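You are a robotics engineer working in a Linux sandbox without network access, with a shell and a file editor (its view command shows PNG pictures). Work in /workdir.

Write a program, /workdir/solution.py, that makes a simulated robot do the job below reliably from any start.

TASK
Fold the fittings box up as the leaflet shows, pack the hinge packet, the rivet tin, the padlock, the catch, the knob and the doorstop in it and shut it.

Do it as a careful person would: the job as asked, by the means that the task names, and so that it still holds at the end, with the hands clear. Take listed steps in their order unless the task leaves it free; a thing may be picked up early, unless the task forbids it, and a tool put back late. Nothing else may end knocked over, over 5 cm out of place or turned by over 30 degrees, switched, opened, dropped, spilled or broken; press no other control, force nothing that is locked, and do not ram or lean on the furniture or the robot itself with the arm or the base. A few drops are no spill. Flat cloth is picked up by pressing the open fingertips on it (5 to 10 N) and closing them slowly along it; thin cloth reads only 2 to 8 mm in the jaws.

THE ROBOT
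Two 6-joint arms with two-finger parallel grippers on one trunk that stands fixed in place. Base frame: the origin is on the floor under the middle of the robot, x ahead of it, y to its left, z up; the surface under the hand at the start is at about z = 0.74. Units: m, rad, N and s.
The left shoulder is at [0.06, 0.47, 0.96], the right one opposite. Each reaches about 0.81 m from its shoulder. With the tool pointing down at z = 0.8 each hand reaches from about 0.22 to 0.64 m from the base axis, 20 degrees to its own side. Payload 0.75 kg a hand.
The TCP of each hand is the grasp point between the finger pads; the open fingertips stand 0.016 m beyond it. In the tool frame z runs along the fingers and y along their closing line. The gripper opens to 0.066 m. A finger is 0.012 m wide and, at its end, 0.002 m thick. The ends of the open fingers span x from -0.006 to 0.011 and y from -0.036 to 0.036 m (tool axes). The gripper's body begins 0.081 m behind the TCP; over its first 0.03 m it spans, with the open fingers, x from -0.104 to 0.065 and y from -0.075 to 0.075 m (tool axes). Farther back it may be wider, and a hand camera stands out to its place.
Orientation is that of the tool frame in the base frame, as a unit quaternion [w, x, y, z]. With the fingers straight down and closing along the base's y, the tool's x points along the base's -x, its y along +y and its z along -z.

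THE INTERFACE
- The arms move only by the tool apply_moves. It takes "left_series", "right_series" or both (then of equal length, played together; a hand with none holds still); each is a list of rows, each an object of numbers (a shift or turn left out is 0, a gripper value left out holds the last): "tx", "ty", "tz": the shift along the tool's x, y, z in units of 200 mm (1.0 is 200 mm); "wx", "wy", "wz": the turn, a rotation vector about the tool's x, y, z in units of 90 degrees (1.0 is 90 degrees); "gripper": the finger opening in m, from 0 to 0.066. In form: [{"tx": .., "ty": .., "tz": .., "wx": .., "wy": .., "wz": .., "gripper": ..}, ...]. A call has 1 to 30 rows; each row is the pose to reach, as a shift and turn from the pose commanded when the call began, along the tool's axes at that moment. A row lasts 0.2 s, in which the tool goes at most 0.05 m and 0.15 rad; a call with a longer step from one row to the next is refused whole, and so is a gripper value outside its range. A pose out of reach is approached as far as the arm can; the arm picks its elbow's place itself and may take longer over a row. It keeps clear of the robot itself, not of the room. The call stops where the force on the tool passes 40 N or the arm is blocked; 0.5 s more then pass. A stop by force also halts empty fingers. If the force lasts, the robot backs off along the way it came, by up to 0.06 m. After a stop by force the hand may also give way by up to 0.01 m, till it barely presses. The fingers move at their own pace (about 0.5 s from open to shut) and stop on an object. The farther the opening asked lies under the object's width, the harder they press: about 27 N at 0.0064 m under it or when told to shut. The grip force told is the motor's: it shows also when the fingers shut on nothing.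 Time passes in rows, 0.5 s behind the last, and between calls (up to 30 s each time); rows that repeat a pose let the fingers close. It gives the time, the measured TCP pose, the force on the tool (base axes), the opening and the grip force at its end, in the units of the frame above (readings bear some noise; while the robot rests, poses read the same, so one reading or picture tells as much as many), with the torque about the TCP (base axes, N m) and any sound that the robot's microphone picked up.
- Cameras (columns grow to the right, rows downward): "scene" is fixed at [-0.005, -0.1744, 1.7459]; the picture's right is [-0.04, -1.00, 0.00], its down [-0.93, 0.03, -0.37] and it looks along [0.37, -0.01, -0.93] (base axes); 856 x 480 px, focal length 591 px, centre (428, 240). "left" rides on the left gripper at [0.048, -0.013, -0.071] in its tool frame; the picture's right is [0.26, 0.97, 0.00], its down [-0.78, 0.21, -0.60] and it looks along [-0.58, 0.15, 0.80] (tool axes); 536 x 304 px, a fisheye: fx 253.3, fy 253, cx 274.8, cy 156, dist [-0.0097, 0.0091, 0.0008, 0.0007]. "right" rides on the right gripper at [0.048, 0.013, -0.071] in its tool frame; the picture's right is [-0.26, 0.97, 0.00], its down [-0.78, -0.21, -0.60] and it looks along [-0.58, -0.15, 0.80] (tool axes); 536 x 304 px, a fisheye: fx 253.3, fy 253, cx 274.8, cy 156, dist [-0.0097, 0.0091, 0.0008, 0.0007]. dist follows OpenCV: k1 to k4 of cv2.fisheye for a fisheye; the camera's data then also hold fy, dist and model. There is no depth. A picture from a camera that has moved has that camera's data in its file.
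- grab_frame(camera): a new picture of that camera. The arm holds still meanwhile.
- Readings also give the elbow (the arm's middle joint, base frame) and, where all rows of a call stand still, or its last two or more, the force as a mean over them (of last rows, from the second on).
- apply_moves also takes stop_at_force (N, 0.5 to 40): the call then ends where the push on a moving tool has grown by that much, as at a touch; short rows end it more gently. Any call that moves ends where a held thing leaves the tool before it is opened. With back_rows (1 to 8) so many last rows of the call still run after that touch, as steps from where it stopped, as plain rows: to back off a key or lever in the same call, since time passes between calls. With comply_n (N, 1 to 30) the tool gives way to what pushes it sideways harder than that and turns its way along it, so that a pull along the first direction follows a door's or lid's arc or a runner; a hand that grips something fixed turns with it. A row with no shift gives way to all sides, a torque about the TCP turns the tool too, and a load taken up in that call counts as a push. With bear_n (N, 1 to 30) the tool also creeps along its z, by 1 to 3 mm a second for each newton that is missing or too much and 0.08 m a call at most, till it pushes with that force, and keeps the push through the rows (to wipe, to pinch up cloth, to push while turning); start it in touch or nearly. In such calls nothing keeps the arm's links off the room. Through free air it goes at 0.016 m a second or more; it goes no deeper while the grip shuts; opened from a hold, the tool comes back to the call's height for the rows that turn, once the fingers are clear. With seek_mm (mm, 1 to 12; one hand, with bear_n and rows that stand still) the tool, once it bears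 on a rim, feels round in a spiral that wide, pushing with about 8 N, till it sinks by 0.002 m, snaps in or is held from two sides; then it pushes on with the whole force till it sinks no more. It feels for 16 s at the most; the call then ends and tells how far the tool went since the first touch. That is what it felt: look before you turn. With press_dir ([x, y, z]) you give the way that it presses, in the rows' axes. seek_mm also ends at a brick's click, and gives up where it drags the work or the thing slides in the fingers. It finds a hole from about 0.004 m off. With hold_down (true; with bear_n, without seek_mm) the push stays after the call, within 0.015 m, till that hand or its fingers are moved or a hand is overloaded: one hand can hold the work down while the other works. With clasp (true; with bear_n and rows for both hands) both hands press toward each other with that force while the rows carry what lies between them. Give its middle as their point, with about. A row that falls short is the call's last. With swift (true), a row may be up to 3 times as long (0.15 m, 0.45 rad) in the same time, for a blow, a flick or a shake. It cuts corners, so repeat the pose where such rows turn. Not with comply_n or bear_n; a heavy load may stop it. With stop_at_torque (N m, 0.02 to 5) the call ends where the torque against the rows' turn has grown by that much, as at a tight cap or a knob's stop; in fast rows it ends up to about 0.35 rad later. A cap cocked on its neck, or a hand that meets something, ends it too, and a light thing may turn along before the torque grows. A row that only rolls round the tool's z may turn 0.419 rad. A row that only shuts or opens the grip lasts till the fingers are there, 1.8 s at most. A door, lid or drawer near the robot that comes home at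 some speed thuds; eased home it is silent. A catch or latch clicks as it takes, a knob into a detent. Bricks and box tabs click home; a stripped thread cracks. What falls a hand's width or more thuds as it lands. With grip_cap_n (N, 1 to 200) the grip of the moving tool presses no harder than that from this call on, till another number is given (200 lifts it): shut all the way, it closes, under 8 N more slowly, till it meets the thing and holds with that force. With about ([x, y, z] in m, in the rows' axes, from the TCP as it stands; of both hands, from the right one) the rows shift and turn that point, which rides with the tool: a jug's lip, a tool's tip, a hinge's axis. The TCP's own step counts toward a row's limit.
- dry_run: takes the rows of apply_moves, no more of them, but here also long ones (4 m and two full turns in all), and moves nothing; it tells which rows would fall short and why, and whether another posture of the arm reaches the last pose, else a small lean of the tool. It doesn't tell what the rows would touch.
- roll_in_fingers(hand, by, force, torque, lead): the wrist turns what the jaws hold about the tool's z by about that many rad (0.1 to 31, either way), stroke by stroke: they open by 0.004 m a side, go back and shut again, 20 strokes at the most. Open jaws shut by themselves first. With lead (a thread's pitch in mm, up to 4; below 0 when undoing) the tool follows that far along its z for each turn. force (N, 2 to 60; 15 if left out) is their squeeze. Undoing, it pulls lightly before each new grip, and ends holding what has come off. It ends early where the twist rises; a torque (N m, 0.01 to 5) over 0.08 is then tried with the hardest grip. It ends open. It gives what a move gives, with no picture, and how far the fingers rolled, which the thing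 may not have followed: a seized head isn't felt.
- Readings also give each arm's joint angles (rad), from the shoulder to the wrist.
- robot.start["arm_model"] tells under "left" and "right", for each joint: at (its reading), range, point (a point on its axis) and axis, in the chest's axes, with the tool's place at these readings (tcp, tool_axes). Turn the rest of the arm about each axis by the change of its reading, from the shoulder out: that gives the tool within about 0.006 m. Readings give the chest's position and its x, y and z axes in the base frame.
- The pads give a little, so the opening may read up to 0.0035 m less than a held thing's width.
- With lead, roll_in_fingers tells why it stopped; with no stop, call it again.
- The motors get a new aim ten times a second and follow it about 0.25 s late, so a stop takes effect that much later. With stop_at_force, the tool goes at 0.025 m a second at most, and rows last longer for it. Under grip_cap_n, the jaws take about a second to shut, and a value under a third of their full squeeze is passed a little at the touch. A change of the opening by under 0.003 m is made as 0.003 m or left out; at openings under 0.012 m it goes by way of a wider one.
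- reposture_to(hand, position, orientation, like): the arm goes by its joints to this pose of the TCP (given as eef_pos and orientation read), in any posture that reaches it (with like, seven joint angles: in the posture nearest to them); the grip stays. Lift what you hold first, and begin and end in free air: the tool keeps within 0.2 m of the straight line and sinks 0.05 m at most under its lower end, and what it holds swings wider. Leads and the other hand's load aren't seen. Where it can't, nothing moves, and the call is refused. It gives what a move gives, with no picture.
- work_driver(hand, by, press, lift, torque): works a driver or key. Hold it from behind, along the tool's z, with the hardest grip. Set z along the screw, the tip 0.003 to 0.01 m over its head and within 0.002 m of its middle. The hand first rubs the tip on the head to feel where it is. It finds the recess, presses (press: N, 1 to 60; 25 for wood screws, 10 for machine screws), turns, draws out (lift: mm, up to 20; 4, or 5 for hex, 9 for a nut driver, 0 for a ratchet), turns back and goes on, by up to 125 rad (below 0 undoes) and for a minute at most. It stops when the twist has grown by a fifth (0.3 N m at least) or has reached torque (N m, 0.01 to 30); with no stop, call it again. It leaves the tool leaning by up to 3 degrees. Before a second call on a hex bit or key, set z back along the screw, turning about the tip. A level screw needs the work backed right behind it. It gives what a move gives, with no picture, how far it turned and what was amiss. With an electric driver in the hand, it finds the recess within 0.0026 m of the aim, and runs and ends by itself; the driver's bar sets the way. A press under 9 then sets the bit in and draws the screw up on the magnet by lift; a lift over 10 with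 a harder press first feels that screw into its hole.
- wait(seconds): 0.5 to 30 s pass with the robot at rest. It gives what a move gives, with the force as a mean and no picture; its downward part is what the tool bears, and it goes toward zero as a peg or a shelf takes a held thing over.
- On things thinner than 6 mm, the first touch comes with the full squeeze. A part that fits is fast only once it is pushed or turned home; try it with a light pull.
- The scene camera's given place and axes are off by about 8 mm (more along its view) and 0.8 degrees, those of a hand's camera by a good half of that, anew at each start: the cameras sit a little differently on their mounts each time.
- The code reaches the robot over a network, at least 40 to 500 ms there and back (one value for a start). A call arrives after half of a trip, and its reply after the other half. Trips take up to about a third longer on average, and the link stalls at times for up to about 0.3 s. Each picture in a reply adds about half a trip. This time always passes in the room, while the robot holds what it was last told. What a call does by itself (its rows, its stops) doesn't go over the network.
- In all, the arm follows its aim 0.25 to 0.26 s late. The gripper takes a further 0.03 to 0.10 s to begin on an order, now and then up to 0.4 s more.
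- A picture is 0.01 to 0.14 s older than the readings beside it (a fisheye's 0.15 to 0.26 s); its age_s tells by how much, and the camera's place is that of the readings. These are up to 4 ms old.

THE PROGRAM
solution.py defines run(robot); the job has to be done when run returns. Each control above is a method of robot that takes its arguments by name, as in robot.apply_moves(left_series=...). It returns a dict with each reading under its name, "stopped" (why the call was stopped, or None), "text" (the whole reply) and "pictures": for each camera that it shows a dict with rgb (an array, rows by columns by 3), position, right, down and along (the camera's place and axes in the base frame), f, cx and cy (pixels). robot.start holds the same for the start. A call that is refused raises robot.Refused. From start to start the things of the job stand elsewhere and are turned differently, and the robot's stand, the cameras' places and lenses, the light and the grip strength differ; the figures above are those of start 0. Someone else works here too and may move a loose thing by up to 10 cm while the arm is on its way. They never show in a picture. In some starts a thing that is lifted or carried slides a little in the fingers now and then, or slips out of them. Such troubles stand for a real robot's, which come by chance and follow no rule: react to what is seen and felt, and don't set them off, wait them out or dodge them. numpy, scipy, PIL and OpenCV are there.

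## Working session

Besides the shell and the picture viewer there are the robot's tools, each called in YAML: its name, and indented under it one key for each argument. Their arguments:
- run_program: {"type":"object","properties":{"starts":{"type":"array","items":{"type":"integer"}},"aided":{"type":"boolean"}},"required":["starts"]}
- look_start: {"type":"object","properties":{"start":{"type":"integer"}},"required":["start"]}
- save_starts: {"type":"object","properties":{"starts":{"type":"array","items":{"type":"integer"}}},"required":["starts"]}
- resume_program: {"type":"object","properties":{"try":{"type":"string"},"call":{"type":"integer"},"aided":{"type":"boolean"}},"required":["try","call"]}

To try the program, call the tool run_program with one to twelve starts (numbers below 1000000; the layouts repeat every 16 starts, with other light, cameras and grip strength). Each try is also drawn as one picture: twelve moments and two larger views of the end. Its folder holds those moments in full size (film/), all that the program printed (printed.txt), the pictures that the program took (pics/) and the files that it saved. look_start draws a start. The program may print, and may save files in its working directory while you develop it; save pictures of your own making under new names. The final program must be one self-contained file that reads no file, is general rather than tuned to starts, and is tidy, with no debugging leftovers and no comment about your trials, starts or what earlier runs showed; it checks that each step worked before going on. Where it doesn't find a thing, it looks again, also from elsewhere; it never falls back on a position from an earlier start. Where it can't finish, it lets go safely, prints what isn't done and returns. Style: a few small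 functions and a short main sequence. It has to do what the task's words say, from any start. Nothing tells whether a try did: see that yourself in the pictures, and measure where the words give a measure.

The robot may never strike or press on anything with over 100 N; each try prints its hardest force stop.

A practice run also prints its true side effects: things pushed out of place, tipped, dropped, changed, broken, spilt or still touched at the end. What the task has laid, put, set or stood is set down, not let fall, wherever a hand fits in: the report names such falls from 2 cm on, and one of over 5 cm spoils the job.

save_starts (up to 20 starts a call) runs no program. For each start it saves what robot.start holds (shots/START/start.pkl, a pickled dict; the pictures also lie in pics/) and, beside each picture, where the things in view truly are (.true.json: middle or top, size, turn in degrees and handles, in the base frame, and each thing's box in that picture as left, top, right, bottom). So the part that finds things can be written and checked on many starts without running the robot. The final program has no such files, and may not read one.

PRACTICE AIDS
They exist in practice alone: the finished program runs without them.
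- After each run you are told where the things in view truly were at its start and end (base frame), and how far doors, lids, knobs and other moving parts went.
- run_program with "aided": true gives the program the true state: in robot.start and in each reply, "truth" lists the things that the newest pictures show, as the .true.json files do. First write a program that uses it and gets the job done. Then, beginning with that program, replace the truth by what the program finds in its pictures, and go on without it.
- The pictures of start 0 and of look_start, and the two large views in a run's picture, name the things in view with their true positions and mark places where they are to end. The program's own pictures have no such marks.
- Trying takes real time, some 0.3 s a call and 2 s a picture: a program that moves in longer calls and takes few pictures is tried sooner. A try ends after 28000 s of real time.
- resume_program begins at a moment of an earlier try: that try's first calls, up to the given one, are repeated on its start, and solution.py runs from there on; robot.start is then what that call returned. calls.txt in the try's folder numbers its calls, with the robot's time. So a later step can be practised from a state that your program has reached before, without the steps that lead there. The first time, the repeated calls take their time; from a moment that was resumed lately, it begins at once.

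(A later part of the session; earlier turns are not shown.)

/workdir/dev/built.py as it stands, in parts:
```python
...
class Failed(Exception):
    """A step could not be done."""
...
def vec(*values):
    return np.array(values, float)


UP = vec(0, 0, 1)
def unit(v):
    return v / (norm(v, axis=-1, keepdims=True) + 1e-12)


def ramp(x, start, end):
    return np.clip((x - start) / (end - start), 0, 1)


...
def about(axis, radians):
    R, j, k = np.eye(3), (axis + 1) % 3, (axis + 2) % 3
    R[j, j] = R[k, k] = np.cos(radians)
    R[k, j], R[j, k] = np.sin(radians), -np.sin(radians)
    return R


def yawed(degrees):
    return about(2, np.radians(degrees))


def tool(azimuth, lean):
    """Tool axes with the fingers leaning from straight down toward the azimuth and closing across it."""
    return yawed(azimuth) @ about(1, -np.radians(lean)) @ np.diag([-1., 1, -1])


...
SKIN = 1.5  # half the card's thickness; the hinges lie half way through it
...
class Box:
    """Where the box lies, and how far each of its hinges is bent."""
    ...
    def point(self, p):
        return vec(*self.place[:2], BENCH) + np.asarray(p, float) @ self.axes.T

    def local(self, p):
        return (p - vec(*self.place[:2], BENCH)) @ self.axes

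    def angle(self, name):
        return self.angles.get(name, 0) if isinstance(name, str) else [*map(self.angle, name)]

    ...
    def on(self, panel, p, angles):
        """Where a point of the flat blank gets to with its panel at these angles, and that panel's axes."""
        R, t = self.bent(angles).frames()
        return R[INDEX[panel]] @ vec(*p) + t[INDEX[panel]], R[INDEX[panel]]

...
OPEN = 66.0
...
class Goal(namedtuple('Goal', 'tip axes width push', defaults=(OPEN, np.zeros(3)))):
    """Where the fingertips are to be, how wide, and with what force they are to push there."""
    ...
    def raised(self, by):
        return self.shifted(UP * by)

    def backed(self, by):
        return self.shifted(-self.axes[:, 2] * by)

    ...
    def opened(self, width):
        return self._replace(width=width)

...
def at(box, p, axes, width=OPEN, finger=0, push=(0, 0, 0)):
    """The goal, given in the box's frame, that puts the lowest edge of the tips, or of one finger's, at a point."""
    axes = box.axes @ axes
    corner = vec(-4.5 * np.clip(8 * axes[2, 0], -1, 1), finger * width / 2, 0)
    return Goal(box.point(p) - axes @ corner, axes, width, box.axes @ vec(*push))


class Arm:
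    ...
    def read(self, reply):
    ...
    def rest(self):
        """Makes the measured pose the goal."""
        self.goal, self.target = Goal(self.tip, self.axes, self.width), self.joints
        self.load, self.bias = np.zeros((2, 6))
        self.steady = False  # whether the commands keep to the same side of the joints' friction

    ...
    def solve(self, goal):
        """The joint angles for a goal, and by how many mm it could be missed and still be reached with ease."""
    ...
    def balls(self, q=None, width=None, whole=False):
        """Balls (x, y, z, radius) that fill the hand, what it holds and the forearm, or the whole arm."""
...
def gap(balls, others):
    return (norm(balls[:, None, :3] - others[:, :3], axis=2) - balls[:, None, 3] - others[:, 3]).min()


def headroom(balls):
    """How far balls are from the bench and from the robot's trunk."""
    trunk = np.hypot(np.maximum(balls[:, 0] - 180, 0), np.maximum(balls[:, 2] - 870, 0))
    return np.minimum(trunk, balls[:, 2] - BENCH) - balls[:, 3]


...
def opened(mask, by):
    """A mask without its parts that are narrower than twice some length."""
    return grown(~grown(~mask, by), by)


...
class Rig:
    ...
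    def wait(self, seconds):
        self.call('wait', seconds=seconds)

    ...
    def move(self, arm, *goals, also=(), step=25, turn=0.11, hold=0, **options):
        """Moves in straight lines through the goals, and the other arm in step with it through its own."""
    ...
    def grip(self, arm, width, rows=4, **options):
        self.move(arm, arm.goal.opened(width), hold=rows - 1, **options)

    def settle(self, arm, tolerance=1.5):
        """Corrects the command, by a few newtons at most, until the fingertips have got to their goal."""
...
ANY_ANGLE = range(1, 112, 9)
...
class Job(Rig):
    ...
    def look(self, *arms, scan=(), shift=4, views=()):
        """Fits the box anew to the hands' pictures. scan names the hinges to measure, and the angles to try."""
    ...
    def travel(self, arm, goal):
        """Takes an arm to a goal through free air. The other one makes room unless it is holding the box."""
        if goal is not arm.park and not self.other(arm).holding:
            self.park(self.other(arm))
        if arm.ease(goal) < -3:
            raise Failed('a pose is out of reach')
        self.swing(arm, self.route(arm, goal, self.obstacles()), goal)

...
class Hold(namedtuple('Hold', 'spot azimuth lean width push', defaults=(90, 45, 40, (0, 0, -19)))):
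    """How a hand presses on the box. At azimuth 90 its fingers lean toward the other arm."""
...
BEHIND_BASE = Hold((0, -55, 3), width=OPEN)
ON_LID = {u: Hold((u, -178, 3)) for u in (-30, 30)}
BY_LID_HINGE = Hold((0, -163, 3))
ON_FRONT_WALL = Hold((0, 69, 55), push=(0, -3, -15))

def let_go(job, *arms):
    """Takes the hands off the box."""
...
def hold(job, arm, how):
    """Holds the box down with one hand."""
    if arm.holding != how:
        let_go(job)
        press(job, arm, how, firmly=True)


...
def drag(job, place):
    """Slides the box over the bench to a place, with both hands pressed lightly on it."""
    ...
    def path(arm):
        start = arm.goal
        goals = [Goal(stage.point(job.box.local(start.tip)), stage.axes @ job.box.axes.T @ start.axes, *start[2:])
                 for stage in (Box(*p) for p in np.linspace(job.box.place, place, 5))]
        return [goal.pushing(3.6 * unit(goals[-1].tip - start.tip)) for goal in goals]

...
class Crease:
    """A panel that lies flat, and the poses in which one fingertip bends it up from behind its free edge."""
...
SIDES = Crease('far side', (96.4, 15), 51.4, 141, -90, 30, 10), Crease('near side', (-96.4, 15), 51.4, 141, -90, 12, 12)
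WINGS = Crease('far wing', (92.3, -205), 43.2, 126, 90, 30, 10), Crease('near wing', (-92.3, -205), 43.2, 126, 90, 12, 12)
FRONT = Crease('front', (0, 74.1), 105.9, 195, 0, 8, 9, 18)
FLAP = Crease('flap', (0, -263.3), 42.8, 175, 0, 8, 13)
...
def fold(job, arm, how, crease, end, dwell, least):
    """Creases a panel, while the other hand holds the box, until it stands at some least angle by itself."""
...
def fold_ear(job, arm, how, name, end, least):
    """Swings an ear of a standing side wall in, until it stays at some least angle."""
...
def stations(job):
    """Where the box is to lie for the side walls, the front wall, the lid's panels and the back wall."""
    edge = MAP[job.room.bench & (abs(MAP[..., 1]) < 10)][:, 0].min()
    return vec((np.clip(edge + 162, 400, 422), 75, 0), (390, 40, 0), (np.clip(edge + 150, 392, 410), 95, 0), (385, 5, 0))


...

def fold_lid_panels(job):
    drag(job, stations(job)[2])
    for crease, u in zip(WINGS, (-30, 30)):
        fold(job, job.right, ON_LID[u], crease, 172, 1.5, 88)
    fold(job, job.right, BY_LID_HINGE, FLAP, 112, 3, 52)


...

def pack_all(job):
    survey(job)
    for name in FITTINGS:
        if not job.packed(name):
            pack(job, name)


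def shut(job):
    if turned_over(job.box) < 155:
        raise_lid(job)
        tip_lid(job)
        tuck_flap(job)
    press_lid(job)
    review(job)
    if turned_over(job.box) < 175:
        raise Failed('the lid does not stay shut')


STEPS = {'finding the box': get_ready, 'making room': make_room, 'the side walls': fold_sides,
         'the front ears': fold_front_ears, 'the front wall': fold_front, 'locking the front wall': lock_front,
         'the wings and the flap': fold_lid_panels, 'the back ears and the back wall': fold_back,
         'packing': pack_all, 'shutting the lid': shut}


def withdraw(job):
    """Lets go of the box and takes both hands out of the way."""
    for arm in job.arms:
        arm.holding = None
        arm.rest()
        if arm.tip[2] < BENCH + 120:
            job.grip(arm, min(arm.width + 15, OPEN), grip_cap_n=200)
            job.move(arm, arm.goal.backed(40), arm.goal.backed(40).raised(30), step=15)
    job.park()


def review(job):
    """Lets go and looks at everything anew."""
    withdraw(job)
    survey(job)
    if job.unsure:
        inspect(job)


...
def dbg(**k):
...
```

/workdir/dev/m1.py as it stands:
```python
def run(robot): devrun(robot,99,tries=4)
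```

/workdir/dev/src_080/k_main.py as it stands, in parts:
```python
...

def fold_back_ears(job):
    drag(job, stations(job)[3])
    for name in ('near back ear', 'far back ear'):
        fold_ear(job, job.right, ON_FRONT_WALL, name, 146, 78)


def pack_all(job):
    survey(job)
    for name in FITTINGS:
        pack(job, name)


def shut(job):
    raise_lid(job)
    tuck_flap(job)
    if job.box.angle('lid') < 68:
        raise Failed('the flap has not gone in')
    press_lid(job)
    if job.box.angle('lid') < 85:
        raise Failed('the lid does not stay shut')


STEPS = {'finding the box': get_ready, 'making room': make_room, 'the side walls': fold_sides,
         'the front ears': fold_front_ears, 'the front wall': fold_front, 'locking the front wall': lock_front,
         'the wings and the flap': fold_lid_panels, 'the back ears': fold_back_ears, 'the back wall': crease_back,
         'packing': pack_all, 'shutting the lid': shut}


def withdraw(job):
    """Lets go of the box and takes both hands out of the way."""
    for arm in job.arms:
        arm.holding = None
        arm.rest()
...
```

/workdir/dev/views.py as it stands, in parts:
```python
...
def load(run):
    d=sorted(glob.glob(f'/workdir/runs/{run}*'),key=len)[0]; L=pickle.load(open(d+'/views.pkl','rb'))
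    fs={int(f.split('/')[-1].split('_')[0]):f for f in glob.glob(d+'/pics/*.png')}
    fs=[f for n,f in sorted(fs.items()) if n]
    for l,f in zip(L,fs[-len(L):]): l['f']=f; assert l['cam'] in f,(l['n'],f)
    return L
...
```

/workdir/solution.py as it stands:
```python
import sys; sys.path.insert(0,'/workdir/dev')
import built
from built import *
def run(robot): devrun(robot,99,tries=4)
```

```bash
cd /workdir && cp -r src dev/src_083 && cat > src/j_lid.py <<'E'
# ---------------------------------------------------------------- the lid

LID = 'back', 'lid', 'flap'
LID_POSES = [*product(range(1, 92, 9), range(1, 60, 9), [62]), *((87, a, 175 - a) for a in (74, 81, 88, 95))]


def slope(box):
    """How steep the line from the back wall's foot to the lid's end is."""
    return box.angle('back') + 0.73 * box.angle('lid')


def turned_over(box):
    """How far the lid has turned from lying flat on the bench: 180 when the box is shut."""
    return box.angle('back') + box.angle('lid')


def flap_goal(box, angles, width=0, reach=20, off=0, pull=0):
    """One finger behind the flap at some reach from its hinge, pointing along it as well as the bench allows."""
    p, _ = box.on('flap', (0, -263.3 - reach, -SKIN - off), dict(zip(LID, angles)))
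    p += pull * unit(p + (0, 74, 0))
    return at(box, vec(*p[:2], max(p[2], 0)), FLAP.axes(min(90 - sum(angles), 45)), width, FLAP.finger,
              (0, 0, -3 * (p[2] < 0)))


def take_flap(job):
    """Gets a finger under the flap, lifts it clear of the bench and pinches it. Gives the lid's angles."""
    arm, now = job.right, job.box.angle(LID)
    hold(job, job.left, ON_FRONT_WALL)
    job.travel(arm, flap_goal(job.box, now, 36, 53, 15).raised(25))
    job.move(arm, flap_goal(job.box, now, 36, 53, 15).raised(7))
    job.settle(arm, 2)
    job.look(*job.arms, scan=dict.fromkeys(LID, ()))
    now = job.box.angle(LID)
    job.move(arm, *(flap_goal(job.box, now, 36, reach, 15) for reach in (50, 30)), step=6)
    dbg(state='scooped')
    lifted = max(now[0], 25), *now[1:]
    job.move(arm, flap_goal(job.box, np.mean([now, lifted], 0), 36, 24), flap_goal(job.box, lifted, 14, 20, 4), step=12)
    job.move(arm, flap_goal(job.box, lifted), hold=3)
    dbg(state='pinched')
    return lifted


def swing_flap(job, bent, rest):
    """Takes the lid by its flap, bends its three hinges to some angles for a while, and lets go at others."""
    start = take_flap(job)
    job.move(job.right, *(flap_goal(job.box, a, pull=5) for a in np.linspace(start, bent, 9)[1:]), step=20)
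    job.wait(4)
    dbg(state='bent')
    job.right.bias = np.zeros(6)
    job.move(job.right, *(flap_goal(job.box, a) for a in np.linspace(bent, rest, 6)), step=20)
    job.move(job.right, *(flap_goal(job.box, rest, 36, reach, 16) for reach in (20, 20, 20, 75)))
    job.look(*job.arms, scan={'back': range(3, 58, 9), 'lid': (1, 15), 'flap': (start[2], rest[2])})


def wing_goal(box, name, bearing, radius, roll, width, lifted=True):
    """The fingers at a wing's end, pointing along its hinge: at some bearing and radius from that, and rolled."""
    side = 1 if 'far' in name else -1
    p, _ = box.on(name, (side * (92.3 + radius), -225, 0), {name: bearing, **({'back': 52, 'lid': 3} if lifted else {})})
    return Goal(box.point(p), box.axes @ about(0, np.radians(35)) @ tool(0, 0) @ yawed(-side * roll), width)


def reach_wing(job, name, goal):
    """Looks at a wing from close by and slides the open fingers over its end."""
    job.travel(job.right, goal().backed(55))
    job.settle(job.right, 2)
    job.look(*job.arms, scan=dict.fromkeys(('back', 'lid', name), ()))
    job.move(job.right, goal().backed(45), goal(), step=15)


def leave_wing(job, name, *angles):
    job.move(job.right, job.right.goal.backed(55))
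    job.look(*job.arms, scan={'back': (), 'lid': (), name: angles})


def turn_wing(job, name):
    """Pinches a wing and turns it up about its hinge."""
    def goal(angle, width=0, lifted=True):
        return wing_goal(job.box, name, angle, 26, angle, width, lifted)

    arm, start = job.right, job.box.angle(name)
    reach_wing(job, name, lambda: goal(start, 36, False))
    job.move(arm, goal(start, 14), step=15)
    job.grip(arm, 0)
    dbg(state='pinched')
    job.move(arm, *map(goal, np.linspace(start, 130, 9)), turn=0.14)
    job.wait(3)
    dbg(state='bent')
    arm.bias = np.zeros(6)
    job.move(arm, *map(goal, (110, 90, 70)), turn=0.14)
    job.move(arm, goal(70, 30), goal(70, 30), goal(70, 30, False))
    leave_wing(job, name, start, 50, 60, 70, 80)


def squeeze_wing(job, name):
    """Takes a raised wing and the lid between the fingers and squeezes them flat together."""
    def goal(angle, loose=0, lifted=True):
        half = (180 - angle) / 2
        radius, width = 28 * np.cos(np.radians(half)) - 6, 56 * np.sin(np.radians(half)) + 2
        return wing_goal(job.box, name, 180 - half, radius - loose, -half, min(width + loose, OPEN), lifted)

    arm, start = job.right, job.box.angle(name)
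    reach_wing(job, name, lambda: goal(start, 16, False))
    job.move(arm, goal(start, 0, False), *map(goal, np.linspace(start + 15, 158, 7)), step=12)
    dbg(state='squeezed')
    job.move(arm, goal(172).opened(0), hold=10)
    dbg(state='bent')
    arm.bias = np.zeros(6)
    job.move(arm, *map(goal, (150, 125, 100)), goal(90, 14, False), step=15)
    leave_wing(job, name, start, 85, 92, 99)


def fold_wing(job, name):
    """Creases a wing of the raised lid until it points inward enough to pass the side wall."""
    hold(job, job.left, ON_FRONT_WALL)
    job.unsure = {name: ANY_ANGLE}
    for _ in range(5):
        if job.box.angle(name) > 86:
            return
        (turn_wing if job.box.angle(name) < 55 else squeeze_wing)(job, name)
    raise Failed(f'the {name} does not stay in')


def lid_goal(box, back, lid=0, reach=118, off=0, force=0):
    """The fingertips on the lid's outer face at some reach from its hinge; under a low lid, the fingers at its edge."""
    angles, axes = {'back': back, 'lid': lid}, tool(90, 45)
    p, panel = box.on('lid', (0, -125 - reach, -SKIN - off), angles)
    if back < 45:
        p = np.maximum(box.on('lid', (0, -264.8, -SKIN), angles)[0] + axes @ (5 + off, 0, 140 - reach), (-99, -999, 8))
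    else:
        p -= 4.5 * axes[:, 0] * np.clip(8 * axes[:, 0] @ panel[:, 2], -1, 1)
    return Goal(box.point(p), box.axes @ axes, 40, box.axes @ panel[:, 2] * force)


def raise_lid(job):
    """Gets the right hand's fingers under the lid and pushes the back wall upright."""
    hold(job, job.left, ON_FRONT_WALL)
    job.travel(job.right, lid_goal(job.box, slope(job.box), reach=160, off=10))
    job.settle(job.right, 2)
    job.move(job.right, lid_goal(job.box, slope(job.box), off=10), step=8)
    job.move(job.right, *(lid_goal(job.box, a, force=0.7) for a in np.linspace(slope(job.box), 92, 12)), step=20)
    dbg(state='raised')


def tip_lid(job):
    """Tips the raised lid over the box until the flap hangs over the front wall, and leaves the right hand on it."""
    def tip(*angles):
        job.move(job.right, *(lid_goal(job.box, 90, a, force=1.5) for a in angles), step=15)

    tip(10, 20, 30, 38, 46)
    job.right.holding = True
    let_go(job, job.left)
    job.move(job.left, at(job.box, (0, 125, 100), tool(-90, 45), 40))
    tip(54, 63)
    job.settle(job.right, 2)
    job.look(job.left, scan={LID: [(*pair, flap) for pair in ((90, 58), (90, 63), (84, 68)) for flap in (45, 62)]})
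    if abs(turned_over(job.box) - 152) > 10:
        raise Failed('the lid has not tipped over')


def tuck_flap(job):
    """Backs the box with one hand, while the other, astride the flap's hinge, guides it in behind the front wall."""
    def goal(angles, reach=26, off=0, force=0, down=0):
        p, axes = job.box.on('flap', (0, -263.3 - reach, -SKIN - off), dict(zip(LID, angles)))
        return at(job.box, p, FRONT.axes(45), 31, FRONT.finger, axes[:, 2] * force - UP * down)

    def behind(v, z=39, force=0):
        return at(job.box, (0, v, z), tool(90, 45), push=(0, force, 0))

    (left, right), now = job.arms, vec(*job.box.angle(LID))
    job.travel(left, goal(now, 50, 35))
    job.move(left, goal(now, off=12))
    job.settle(left, 2)
    job.move(left, goal(now + (0, 2, 3), force=1), step=5)
    dbg(state='touched')
    job.move(right, lid_goal(job.box, *now[:2], off=15), behind(-100, 70), behind(-95))
    job.move(right, behind(-82, force=2), step=5)
    job.settle(right, 2)
    dbg(state='backed')
    job.move(left, *(goal((90, 64, a), force=1 + 3 * ramp(a, 60, 100)) for a in np.linspace(now[2] + 10, 118, 5)), step=8)
    dbg(state='118')
    job.move(left, goal((90, 70, 118), force=4, down=1.5), goal((90, 78, 116), force=4, down=1.5), step=6)
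    dbg(state='78')


def press_lid(job):
    """Lets go of the tucked flap with one finger while the other, which lies on the lid, presses that home."""
    def goal(v, z, tilt, width, force):
        return at(job.box, (0, v, z), FRONT.axes(tilt), width, -FRONT.finger, (0, 0, -force))

    job.move(job.left, goal(35, 76, 30, 36, 1), goal(37, 75, 20, 50, 1), goal(38, 74, 20, OPEN, 1), step=5)
    dbg(state='freed')
    job.move(job.left, goal(40, 54, 20, OPEN, 3), step=5)
    dbg(state='down')
    if job.box.local(job.left.tip - job.left.goal.tip + job.box.point((0, 0, 0)))[2] > 12:
        raise Failed('the flap has not gone in')
    job.move(job.left, goal(40, 54, 20, OPEN, 12))
    job.wait(6)
    dbg(state='home')
    job.move(job.left, goal(40, 110, 20, OPEN, 0), step=10)
    job.box.angles.update(zip(LID, (88, 94, 85)))
E
python3 - <<'E'
def sub(f,a,b):
    s=open(f).read(); assert s.count(a)==1,(f,a,s.count(a)); open(f,'w').write(s.replace(a,b))
s=open('src/k_main.py').read()
a,b=s.index('def fold_lid_panels'),s.index('def pack_all')
s=s[:a]+'''def fold_back_ears(job):
    drag(job, stations(job)[2])
    for name in ('near back ear', 'far back ear'):
        fold_ear(job, job.right, ON_FRONT_WALL, name, 148, 83)


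def lift_flap(job):
    drag(job, stations(job)[2])
    fold(job, job.right, ON_LID, FLAP, 40, 0, 12)


def fold_back(job):
    job.unsure = {LID[:2]: list(product(range(1, 58, 8), (1, 10, 20, 30))), 'flap': range(1, 60, 9)}
    swing_flap(job, (90, 8, 0), (40, 2, 10))
    if job.box.angle('back') < 26:
        raise Failed('the back wall does not stay up')


def fold_wings(job):
    for name in ('near wing', 'far wing'):
        fold_wing(job, name)


def fold_flap(job):
    job.unsure = {'flap': ANY_ANGLE}
    swing_flap(job, (25, 5, 115), (39, 2, 62))
    let_go(job)
    if job.box.angle('flap') < 45:
        raise Failed('the flap does not stay bent')


'''+s[b:]
a,b=s.index('def shut'),s.index('def withdraw')
s=s[:a]+'''def shut(job):
    job.unsure = {LID: LID_POSES}
    if turned_over(job.box) < 175:
        raise_lid(job)
        tip_lid(job)
        tuck_flap(job)
        press_lid(job)
        review(job)
    if turned_over(job.box) < 175:
        raise Failed('the lid does not stay shut')


STEPS = {'finding the box': get_ready, 'making room': make_room, 'the side walls': fold_sides,
         'the front ears': fold_front_ears, 'the front wall': fold_front, 'locking the front wall': lock_front,
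         'getting under the lid': lift_flap, 'the back ears': fold_back_ears, 'the back wall': fold_back,
         'the wings': fold_wings, 'the flap': fold_flap, 'packing': pack_all, 'shutting the lid': shut}


'''+s[b:]
open('src/k_main.py','w').write(s)
sub('src/k_main.py',"(390, 40, 0), (np.clip(edge + 150, 392, 410), 95, 0), (385, 5, 0))","(390, 40, 0), (385, 8, 0))")
sub('src/k_main.py',"the front wall, the lid's panels and the back wall.","for the front wall, and for the rest.")
sub('src/i_fold.py','''ON_LID = {u: Hold((u, -178, 3)) for u in (-30, 30)}
BY_LID_HINGE = Hold((0, -163, 3))
''','''ON_LID = Hold((0, -155, 3))
''')
sub('src/i_fold.py','''WINGS = Crease('far wing', (92.3, -205), 43.2, 126, 90, 30, 10), Crease('near wing', (-92.3, -205), 43.2, 126, 90, 12, 12)
''','')
E
cat > dev/t5.py <<'E'
import sys,pickle,glob
sys.path.insert(0,'/workdir/dev')
from built import *
np.set_printoptions(suppress=True,linewidth=200,precision=2)
J=[pickle.load(open(f,'rb'))[0] for f in sorted(glob.glob('/workdir/runs/08[02]*/ck6.pkl'))]
tree=cKDTree(np.vstack([j.room.boards for j in J]))
L,R=J[0].arms; L.offsets=R.offsets=np.zeros(6)
def chk(tag,arm,G,other=None):
    Q=[arm.solve(g) for g in G]; B=[arm.balls(q,g.width) for (q,e),g in zip(Q,G)]
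    print(tag,'ease',[round(e) for q,e in Q],'board',round(min((tree.query(b[:,:3])[0]-b[:,3]).min() for b in B)),'head',[round(headroom(b)[b[:,3]>15].min()) for b in B],'jump',round(abs(np.diff([q for q,e in Q]+[Q[-1][0]],axis=0)).max(),2), 'gap',other is not None and round(min(gap(b,other) for b in B)))
for pl in ((385,8,0),(393,18,2),(378,-2,-2)):
    box=Box(*pl); print(pl)
    g=ON_LID.goal(box,L); chk('hold',L,[g.raised(35),g]); hb=L.balls(L.solve(g)[0],40)
    chk('pry',R,[FLAP.goal(box,a) for a in (0,16,32)],hb)
    g=ON_FRONT_WALL.goal(box,L); hb=L.balls(L.solve(g)[0],40)
    chk('back',R,[flap_goal(box,(0,0,15),36,53,15),flap_goal(box,(0,0,15),36,30,15)]+[flap_goal(box,a,pull=5) for a in np.linspace((25,0,15),(90,8,0),9)],hb)
    chk('flap',R,[flap_goal(box,(39,0,10),36,53,15)]+[flap_goal(box,a,pull=5) for a in np.linspace((39,0,10),(25,5,115),9)]+[flap_goal(box,(39,2,62),36,75,16)],hb)
    chk('press',L,[at(box,(0,v,z),FRONT.axes(t),w,-FRONT.finger) for v,z,t,w in ((35,76,45,31),(35,76,30,36),(38,74,20,66),(40,54,20,66),(40,110,20,66))])
E
python3 dev/build.py dev/m1.py; cd dev; python3 t5.py
```

```text
(385, 8, 0)
hold ease [33, 13] board 119 head [53, 18] jump 0.07 gap False
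pry ease [81, 91, 102] board 127 head [40, 52, 63] jump 0.04 gap 34
back ease [184, 177, 181, 173, 161, 174, 192, 150, 107, 63, 19] board 145 head [13, 13, 109, 137, 152, 168, 183, 195, 203, 207, 206] jump 0.41 gap 81
flap ease [190, 169, 154, 173, 206, 180, 153, 127, 103, 82, 121] board 142 head [156, 143, 149, 152, 153, 151, 147, 140, 130, 101, 192] jump 0.49 gap 75
press ease [91, 90, 127, 112, 154] board 151 head [68, 85, 85, 65, 121] jump 0.9 gap False
(393, 18, 2)
hold ease [36, 17] board 111 head [53, 18] jump 0.07 gap False
pry ease [95, 105, 115] board 107 head [40, 52, 63] jump 0.03 gap 34
back ease [188, 180, 188, 182, 172, 185, 174, 135, 93, 50, 7] board 127 head [13, 13, 109, 139, 167, 181, 195, 205, 212, 214, 212] jump 0.49 gap 81
flap ease [199, 178, 166, 183, 188, 163, 137, 112, 89, 69, 106] board 133 head [167, 155, 165, 167, 167, 165, 160, 147, 130, 101, 202] jump 0.48 gap 75
press ease [87, 86, 124, 108, 150] board 149 head [68, 85, 85, 65, 121] jump 0.93 gap False
(378, -2, -2)
hold ease [28, 6] board 126 head [53, 18] jump 0.07 gap False
pry ease [68, 79, 91] board 146 head [40, 52, 63] jump 0.04 gap 34
back ease [183, 176, 175, 166, 151, 165, 201, 165, 121, 75, 30] board 164 head [13, 13, 109, 120, 138, 156, 173, 187, 196, 201, 200] jump 0.44 gap 81
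flap ease [182, 160, 145, 165, 210, 195, 168, 141, 116, 94, 135] board 151 head [141, 128, 135, 139, 140, 138, 134, 128, 121, 101, 183] jump 0.5 gap 75
press ease [94, 95, 132, 117, 153] board 152 head [68, 85, 85, 65, 121] jump 0.87 gap False
```

```bash
cd /workdir; ls; ls src dev; wc -l src/*.py; cat dev/m1.py; cat dev/build.py; cat dev/sum.sh
```

```text
dev
pics
runs
shots
solution.py
src
start0
tmp
dev:
__pycache__
an10.py
an10b.py
an10c.py
build.py
built.py
cal.pkl
ctl.py
data.py
design.py
ev1.py
ev2.py
ev3.py
ev4.py
ev5.py
ev6.py
final_083.py
fr2.py
fric.py
job.py
kin.py
lib.py
m1.py
m2.py
m3.py
m4.py
m5.py
mos.py
old.py
ov.py
p.sh
pv.py
reach.py
reach2.py
rect.py
s14.py
shots.py
src_080
src_082
src_083
stiff.py
sum.sh
t.py
t1.py
t2.py
t3.py
t4.py
t5.py
tail.py
tops.py
views.py
vis.py
zm.py
zoom.py

src:
a_geom.py
b_box.py
c_view.py
d_arm.py
e_find.py
f_rig.py
g_job.py
h_carry.py
i_fold.py
j_lid.py
k_main.py
   70 src/a_geom.py
  147 src/b_box.py
  163 src/c_view.py
  157 src/d_arm.py
  211 src/e_find.py
  154 src/f_rig.py
  192 src/g_job.py
  153 src/h_carry.py
  314 src/i_fold.py
  200 src/j_lid.py
  142 src/k_main.py
 1903 total
def run(robot): devrun(robot,99,tries=4)
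import glob,sys,re
src=''.join(open(f).read().rstrip('\n')+'\n\n\n' for f in sorted(glob.glob('/workdir/src/[a-z]_*.py'))).rstrip('\n')+'\n'
if sys.argv[1:]==['final']:
    open('/workdir/solution.py','w').write(''.join(l for l in src.splitlines(True) if 'dbg(' not in l))
else:
    open('/workdir/dev/built.py','w').write(src+'\n'+open('/workdir/dev/tail.py').read())
    open('/workdir/solution.py','w').write("import sys; sys.path.insert(0,'/workdir/dev')\nimport built\nfrom built import *\n"+open(sys.argv[1]).read())
#!/bin/bash
# sum.sh RUN from-step [to-step] [width] : compact log
d=/workdir/runs/$1; [ -d $d ] || d=$(ls -d /workdir/runs/$1*)
for r in $d; do echo "## $(basename $r)"; awk -v s="==== step ${2:-0} " -v e="==== step $((${3:-98}+1)) " 'index($0,s)==1{p=1} index($0,e)==1{p=0} p' $r/log.txt | grep -v "sight\|look . press\|look . pry\|look lr drag\|state dragged\|state 0\|state 20\| plan \| held \|!! .* stopped in row" | sed -E 's/ (T|I|fbe|nbe|fw|nw)=-?[0-9]+(\/-?[0-9]+)?\b/ &/g; s/  (T|I)=(8[0-9]|9[0-9]|10[0-9])(\/[0-9]+)?//g; s/  (fbe|nbe|fw|nw)=(8[0-9]|9[0-9])\b( |$)/\3/g; s/  (fbe|nbe|fw|nw)=(8[0-9]|9[0-9])\b( |$)/\3/g; s/ +/ /g; s/the force on the tool passed its limit at/FORCE/; s/ \(the readings are from after the stop\)//; s/; the commanded pose is now the measured one//' | cut -c1-${4:-220}; done
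```

```bash
cd /workdir; cat src/a_geom.py src/b_box.py src/c_view.py
```

```text
"""Folds the fittings box, packs the six fittings in it and shuts it.

Lengths are in mm, forces in N and angles in degrees (joint angles in rad). The box's own frame has its origin on
the bench under the middle of its base, u toward the far side wall and v toward the front wall.
"""
import re
from collections import namedtuple
from itertools import cycle, product

import cv2
import numpy as np
from numpy.linalg import norm
from scipy.optimize import least_squares
from scipy.spatial import cKDTree
from scipy.spatial.transform import Rotation

BENCH = 740.0


class Failed(Exception):
    """A step could not be done."""


# ---------------------------------------------------------------- geometry

def vec(*values):
    return np.array(values, float)


UP = vec(0, 0, 1)


def unit(v):
    return v / (norm(v, axis=-1, keepdims=True) + 1e-12)


def ramp(x, start, end):
    return np.clip((x - start) / (end - start), 0, 1)


def rotation(vector):
    return cv2.Rodrigues(np.asarray(vector, float))[0]


def rotation_vector(R):
    return Rotation.from_matrix(R).as_rotvec()


def about(axis, radians):
    R, j, k = np.eye(3), (axis + 1) % 3, (axis + 2) % 3
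    R[j, j] = R[k, k] = np.cos(radians)
    R[k, j], R[j, k] = np.sin(radians), -np.sin(radians)
    return R


def yawed(degrees):
    return about(2, np.radians(degrees))


def tool(azimuth, lean):
    """Tool axes with the fingers leaning from straight down toward the azimuth and closing across it."""
    return yawed(azimuth) @ about(1, -np.radians(lean)) @ np.diag([-1., 1, -1])


def inside(polygon, points):
    x, y, a, b = points[:, :1], points[:, 1:2], polygon, np.roll(polygon, -1, 0)
    slope = (b[:, 0] - a[:, 0]) / (b[:, 1] - a[:, 1] + 1e-9)
    return (((a[:, 1] > y) != (b[:, 1] > y)) & (x < a[:, 0] + (y - a[:, 1]) * slope)).sum(1) % 2 == 1


# ---------------------------------------------------------------- the box

Panel = namedtuple('Panel', 'parent hinge axis outline')
SKIN = 1.5  # half the card's thickness; the hinges lie half way through it


def mirrored(points, su=1, sv=1):
    return np.array(points, float)[::su * sv] * (su, sv)


def symmetric(*half):
    return np.vstack([half, mirrored(half, -1)])


def make_panels():
    """The blank's panels, each after its parent, with counter-clockwise outlines."""
    panels = {
        'base': Panel(None, (0, 0), (1, 0), symmetric((96.4, -74.1), (96.4, 74.1))),
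        'front': Panel('base', (0, 74.1), (1, 0), symmetric((97.7, 74.1), (97.7, 125.2))),
        'top': Panel('front', (0, 125.2), (1, 0), symmetric((93.7, 125.2), (93.7, 131.9))),
        'inner': Panel('top', (0, 131.9), (1, 0),
                       symmetric((93.7, 131.9), (90.8, 180), (71, 180), (69, 183), (38, 183), (36, 180))),
        'back': Panel('base', (0, -74.1), (-1, 0), symmetric((96.3, -125), (96.3, -74.1))),
        'lid': Panel('back', (0, -125), (-1, 0), symmetric((92.3, -263.3), (92.3, -125))),
        'flap': Panel('lid', (0, -263.3), (-1, 0), symmetric((75.7, -306.1), (87.7, -263.3)))}
    side = [(96.4, -70.7), (147.8, -70.7), (147.8, 70.7), (96.4, 70.7)]
    ear = [(99.4, 70.7), (145.9, 70.7), (145.9, 110), (136, 129.7), (99.4, 129.7)]
    wing = [(92.3, -131), (92.3, -257), (135.5, -241), (135.5, -178), (121, -152.5), (112, -142.5), (101, -134)]
    for s, name in ((1, 'far'), (-1, 'near')):
        panels[name + ' side'] = Panel('base', (96.4 * s, 0), (0, -s), mirrored(side, s))
        panels[name + ' front ear'] = Panel(name + ' side', (0, 70.7), (1, 0), mirrored(ear, s))
        panels[name + ' back ear'] = Panel(name + ' side', (0, -70.7), (-1, 0), mirrored(ear, s, -1))
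        panels[name + ' wing'] = Panel('lid', (92.3 * s, 0), (0, -s), mirrored(wing, s))
    return panels


PANELS = make_panels()
INDEX = {name: i for i, name in enumerate(PANELS)}
SLOTS = [mirrored([(35, 65.2), (35, 69.7), (71, 69.7), (71, 65.2)], s) for s in (1, -1)]


def sample_borders(step=4):
    """Points on the panels' borders: place, direction, panel, and the hinge there (0 at a cut edge)."""
    rows = []
    for i, outline in [*enumerate(p.outline for p in PANELS.values()), *((0, slot) for slot in SLOTS)]:
        for a, b in zip(outline, np.roll(outline, -1, 0)):
            n, t = int(norm(b - a) / step), unit(b - a)
            points = a + np.outer((np.arange(n) + 0.5) / max(n, 1), b - a)
            hinge = np.zeros(n)
            for k, other in enumerate(PANELS.values()):
                hinge[inside(other.outline, points + 0.3 * vec(t[1], -t[0])) & (k != i)] = max(i, k)
            rows += [(*p, 0, *t, 0, i, h) for p, h in zip(points, hinge) if n > 1]
    rows = np.array(rows)
    return rows[:, :3], rows[:, 3:6], rows[:, 6].astype(int), rows[:, 7].astype(int)


BORDER, BORDER_DIR, BORDER_PANEL, BORDER_HINGE = sample_borders()
RIM, OUTLINE, FLUTES = range(3)  # edges in a picture: a face ends, the card ends, or its cut edge is in view
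GRID = vec(*product(range(-145, 150, 10), range(-303, 190, 10), [0]))
FACE_PANEL, FACE = zip(*((i, point) for i, p in enumerate(PANELS.values()) for point in GRID[inside(p.outline, GRID)]))


def hinges_of(scan):
    """The hinges that a scan names. Those that move together share one key."""
    return [str(name) for key in scan for name in np.atleast_1d(key)]


class Box:
    """Where the box lies, and how far each of its hinges is bent."""

    def __init__(self, x, y, yaw=0, angles=None):
        self.place, self.angles = vec(x, y, yaw), dict(angles or {})

    @property
    def axes(self):
        return yawed(self.place[2])

    def point(self, p):
        return vec(*self.place[:2], BENCH) + np.asarray(p, float) @ self.axes.T

    def local(self, p):
        return (p - vec(*self.place[:2], BENCH)) @ self.axes

    def angle(self, name):
        return self.angles.get(name, 0) if isinstance(name, str) else [*map(self.angle, name)]

    def bent(self, angles):
        return Box(*self.place, {**self.angles, **angles})

    def variants(self, scan):
        """The box at each combination of the angles to try for some hinges."""
        options = [[*angles] or [self.angle(key)] for key, angles in scan.items()]
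        return [self.bent(dict(zip(hinges_of(scan), np.hstack([[], *angles])))) for angles in product(*options)]

    def frames(self):
        """Each panel's axes and origin in the box's frame."""
        R, t = [np.eye(3)], [UP * SKIN]
        for name, panel in list(PANELS.items())[1:]:
            turn = rotation(vec(*panel.axis, 0) * np.radians(self.angle(name)))
            hinge, k = vec(*panel.hinge, 0), INDEX[panel.parent]
            R.append(R[k] @ turn)
            t.append(t[k] + R[k] @ (hinge - turn @ hinge))
        return np.array(R), np.array(t)

    def on(self, panel, p, angles):
        """Where a point of the flat blank gets to with its panel at these angles, and that panel's axes."""
        R, t = self.bent(angles).frames()
        return R[INDEX[panel]] @ vec(*p) + t[INDEX[panel]], R[INDEX[panel]]

    def carry(self, panels, points):
        R, t = self.frames()
        return self.point(np.einsum('nij,nj->ni', R[panels], points) + t[panels])

    def faces(self):
        return self.carry([*FACE_PANEL], vec(*FACE))

    def surface(self):
        return np.vstack([self.carry(BORDER_PANEL, BORDER), self.faces()])

    def edges(self, eye):
        """The border points that an eye sees: their numbers, their places on the panels, and their kinds."""
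        R, t = self.frames()
        eye = self.local(eye)
        eyes = np.einsum('kji,kj->ki', R, eye - t)
        sight = unit(eyes[BORDER_PANEL] - BORDER)
        outward = np.cross(BORDER_DIR, UP)
        away = unit(np.cross(BORDER_DIR, sight)) * np.sign(sight[:, 2:])
        sharp = np.abs([90] + [self.angle(name) for name in list(PANELS)[1:]])[BORDER_HINGE] > 35
        facing = (outward * sight).sum(1) * (BORDER_HINGE == 0) * (R[BORDER_PANEL, 2, 2] < 0.97)
        width = facing / norm(eyes[BORDER_PANEL] - BORDER, axis=1) * 2 * SKIN
        found = []
        for kind, shown, face, probe in ((RIM, sharp & (abs(sight[:, 2]) > 0.12), np.sign(sight[:, 2]), -outward),
                                         (OUTLINE, sharp, np.sign(away[:, 2]), away),
                                         (FLUTES, width > 0.009, 0 * width, outward)):
            ids = np.flatnonzero(shown)
            places, panel = BORDER[ids] + np.outer(face[ids] * SKIN, UP), BORDER_PANEL[ids]
            probes = np.einsum('nij,nj->ni', R[panel], places + probe[ids]) + t[panel]
            clear = np.ones(len(ids), bool)
            for k, other in enumerate(PANELS.values()):
                p, level = (probes - t[k]) @ R[k], SKIN * np.sign(eyes[k, 2])
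                behind = (p[:, 2] - level) * np.sign(level) < -0.5
                hits = p + (eyes[k] - p) * ((level - p[:, 2]) / (eyes[k, 2] - p[:, 2] + 1e-9))[:, None]
                backdrop = (kind == OUTLINE) & (abs(p[:, 2]) < abs(eyes[k, 2]))
                test = np.flatnonzero(clear & (panel != k) & (behind | backdrop))
                clear[test[inside(other.outline, hits[test])]] = False
            found.append((ids[clear], places[clear], np.full(clear.sum(), kind)))
        return [np.concatenate(part) for part in zip(*found)]
# ---------------------------------------------------------------- pictures

FINGER = vec((7, -0.5, 18), (7, 4, 18), (12, -0.5, -60), (13, 27, -30), (16, 44, -45), (16, 46, -75))


class View:
    """A picture, the camera that took it, and which of its pixels the robot doesn't hide."""

    def __init__(self, picture):
        u, _, v = np.linalg.svd(vec(picture['right'], picture['down'], picture['along']).T)
        self.position, self.axes = self.told = 1000 * vec(*picture['position']), u @ v
        self.focal = vec(picture['f'], picture.get('fy', picture['f']))
        self.centre = vec(picture['cx'], picture['cy']) - 0.5
        self.fisheye, self.doubt = picture.get('dist'), (0.7, 0.004)  # doubt: of the camera's place and axes
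        self.rgb = np.asarray(picture['rgb'], np.float32)
        red, green, blue = cv2.split(cv2.GaussianBlur(self.rgb, (0, 0), 0.7))
        self.bright = np.log(0.55 * red + 0.45 * green + 12)
        self.tan = np.log((red + green + 16) / (2 * blue + 16))
        self.colour = cv2.merge([self.bright, self.tan, np.log((red + 8) / (green + 8))])
        self.free = np.ones(red.shape, np.uint8)
        if self.fisheye is not None:
            rows, columns = np.indices(red.shape)
            self.free[np.hypot(columns - self.centre[0], rows - self.centre[1]) > 1.04 * self.focal[0]] = 0

    def adjust(self, error):
        self.position, self.axes = self.position + error[:3], self.axes @ rotation(error[3:])

    def stretch(self, angle):
        return 1 + sum(k * angle ** (2 * i + 2) for i, k in enumerate(self.fisheye))

    def pixels(self, points, error=np.zeros(6)):
        p = (points - self.position - error[:3]) @ self.axes @ rotation(error[3:])
        if self.fisheye is None:
            return p[..., :2] / np.maximum(p[..., 2:], 1) * self.focal + self.centre
        angle = np.arctan2(norm(p[..., :2], axis=-1, keepdims=True), p[..., 2:])
        return unit(p[..., :2]) * angle * self.stretch(angle) * self.focal + self.centre

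    def rays(self, pixels):
        m = (np.asarray(pixels, float) - self.centre) / self.focal
        radius = norm(m, axis=-1, keepdims=True)
        angle = np.arctan(radius) if self.fisheye is None else radius / self.stretch(radius / self.stretch(radius))
        return np.concatenate([unit(m) * np.sin(angle), np.cos(angle)], -1) @ self.axes.T

    def on_level(self, pixels, z):
        rays = self.rays(pixels)
        return self.position + rays * (z - self.position[2]) / np.minimum(rays[..., 2:], -1e-3)

    @staticmethod
    def sample(image, pixels, mode=cv2.INTER_LINEAR):
        grid = pixels.astype(np.float32).reshape(len(pixels), -1, 2)
        return cv2.remap(image, grid, None, mode).reshape(pixels.shape[:-1] + image.shape[2:])

    def shows(self, pixels):
        return self.sample(self.free, pixels, cv2.INTER_NEAREST) > 0

    def hull(self, points):
        return cv2.convexHull(np.clip(self.pixels(points), -3000, 3000).round().astype(np.int32))

    def hide(self, points):
        cv2.fillConvexPoly(self.free, self.hull(points), 0)

    def hide_fingers(self, position, axes, width):
        for side in (1, -1):
            corners = (np.vstack([FINGER, FINGER * (-1, 1, 1)]) + (0, width / 2, 0)) * (1, side, 1)
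            self.hide(position + np.vstack([corners, *((corners + c) / 2 for c in corners)]) @ axes.T)

    def hide_balls(self, balls):
        ring = vec(*((np.cos(a), np.sin(a)) for a in np.arange(0, 6.2, 0.5)))
        for *centre, radius in balls:
            sight = unit(centre - self.position)
            if sight @ self.axes[:, 2] > 0.3:
                across = unit(np.cross(sight, self.axes[:, 0]))
                self.hide(centre + 1.15 * radius * ring @ vec(across, np.cross(sight, across)))

    def strays(self, points, error):
        """How many of some points that should show card are less tan than most of them are."""
        pixels = self.pixels(points, error)
        tan = self.sample(self.tan, pixels)[self.shows(pixels)]
        return ramp(np.median(tan) - tan, 0.05, 0.12).sum() if len(tan) else 0

    def steps(self, pixels, normals, tangents, reach, kinds, level):
        """Offsets and strengths of what looks like each point's kind of edge, across that edge."""
        offsets = np.arange(-reach - 2, reach + 2.01, 0.5)
        grid = pixels[:, None] + normals[:, None] * offsets[:, None]
        seen = self.shows(grid)

        def fall(image):
            v = sum(self.sample(image, grid + unit(tangents)[:, None] * d) for d in (-1.2, 0, 1.2)) / 3
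            return (v[:, 2:-6] + v[:, 3:-5] - v[:, 5:-3] - v[:, 6:-2]) / 2
        light, fluted = fall(self.bright), kinds == FLUTES
        s = np.where(kinds[:, None] == OUTLINE, 2 * fall(self.tan), np.where(level[:, None], light, 0.7 * abs(light)))
        if fluted.any():
            rows = vec(*(self.sample(self.bright, grid[fluted] + tangents[fluted, None] * d) for d in range(-6, 7, 2)))
            ripple = abs(rows[:-2] - 2 * rows[1:-1] + rows[2:])
            s[fluted] = cv2.GaussianBlur(np.median(ripple, 0), (15, 1), 3)[:, 4:-4] - 0.03
        seen = seen[:, :-8] & seen[:, 8:]
        a, b, c = s[:, :-2], s[:, 1:-1], s[:, 2:]
        peak = (b >= a) & (b > c) & (b > 0.035) & seen[:, :-2] & seen[:, 2:]
        where = offsets[5:-5] + 0.25 * (a - c) / np.minimum(a - 2 * b + c, -1e-6)
        return np.where(peak, where, 0), np.where(peak, np.minimum(b / 0.2, 1), 0)


Fit = namedtuple('Fit', 'box cameras spread score share')


def fit_box(box, views, shift=4, hinges=None, scales=(6, 4, 2.5, 1.5, 1)):
    """Fits the box's place, some of its hinges and the cameras' errors to the edges in the pictures.

    shift and hinges tell how unsure each is; scales are the pixel distances over which edges attract.
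    """
    hinges = hinges or {}
    own = 3 + len(hinges)
    sigma = np.r_[shift, shift, shift / 3, list(hinges.values()), np.repeat([view.doubt for view in views], 3)]

    def state(x):
        x = x * sigma
        bent = {name: box.angle(name) + change for name, change in zip(hinges, x[3:])}
        return Box(*box.place + x[:3], {**box.angles, **bent}), x[own:].reshape(-1, 6)

    def measure(k, view, x, scale):
        now, errors = state(x)
        ids, places, kinds = now.edges(view.position + errors[k, :3])
        keep = view.shows(view.pixels(now.carry(BORDER_PANEL[ids], places), errors[k]))
        ids, places, kinds = ids[keep], places[keep], kinds[keep]
        if not len(ids):
            return np.zeros((0, len(x))), *np.zeros((2, 0, 4 * int(2 * scale + 2) - 1)), np.zeros(0)

        def project(x, nudge=0):
            moved, errors = state(x)
            return view.pixels(moved.carry(BORDER_PANEL[ids], places + nudge), errors[k])
        pixels = project(x)
        along = project(x, 0.1 * BORDER_DIR[ids]) - pixels
        normals = unit(along[:, ::-1] * (1, -1))
        normals *= np.sign(((project(x, 0.1 * np.cross(BORDER_DIR[ids], UP)) - pixels) * normals).sum(1))[:, None]
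        slopes = np.zeros((len(ids), len(x)))
        for j in [*range(own), *range(own + 6 * k, own + 6 * k + 6)]:
            slopes[:, j] = ((project(x + 1e-3 * np.eye(len(x))[j]) - pixels) * normals).sum(1) * 1e3
        level = (now.frames()[0][BORDER_PANEL[ids], 2, 2] > 0.97) & (BORDER_HINGE[ids] == 0)
        weights = np.minimum(norm(along, axis=1) * 13, 1) * vec(1, 0.5, 1.5)[kinds]
        return slopes, *view.steps(pixels, normals, 10 * along, int(2 * scale + 2), kinds, level), weights

    x = np.zeros(len(sigma))
    for scale in scales:
        slopes, offsets, strengths, weights = map(np.concatenate, zip(*(
            measure(k, view, x, scale) for k, view in enumerate(views))))
        change = np.zeros(len(x))
        for _ in range(5):
            pull = strengths ** 2 * np.exp(-0.5 * ((offsets - (slopes @ change)[:, None]) / scale) ** 2)
            total = pull.sum(1)
            match = total / (total + 0.25)
            trust = match * weights / (2 * scale ** 2)
            information = slopes.T @ (slopes * trust[:, None]) + np.eye(len(x))
            change = np.linalg.solve(information, slopes.T @ (trust * (pull * offsets).sum(1) / (total + 1e-9)) - x)
        x = x + change
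    spread = np.linalg.inv(information) * np.outer(sigma, sigma)
    box, errors = state(x)
    stray = sum(view.strays(box.faces(), error) for view, error in zip(views, errors))
    score = (match - 0.15) @ weights - x @ x / 2 - 0.8 * stray
    return Fit(box, errors, spread, score, match @ weights / (weights.sum() + 5))


def best(fits):
    return max(fits, key=lambda fit: fit.score)
```

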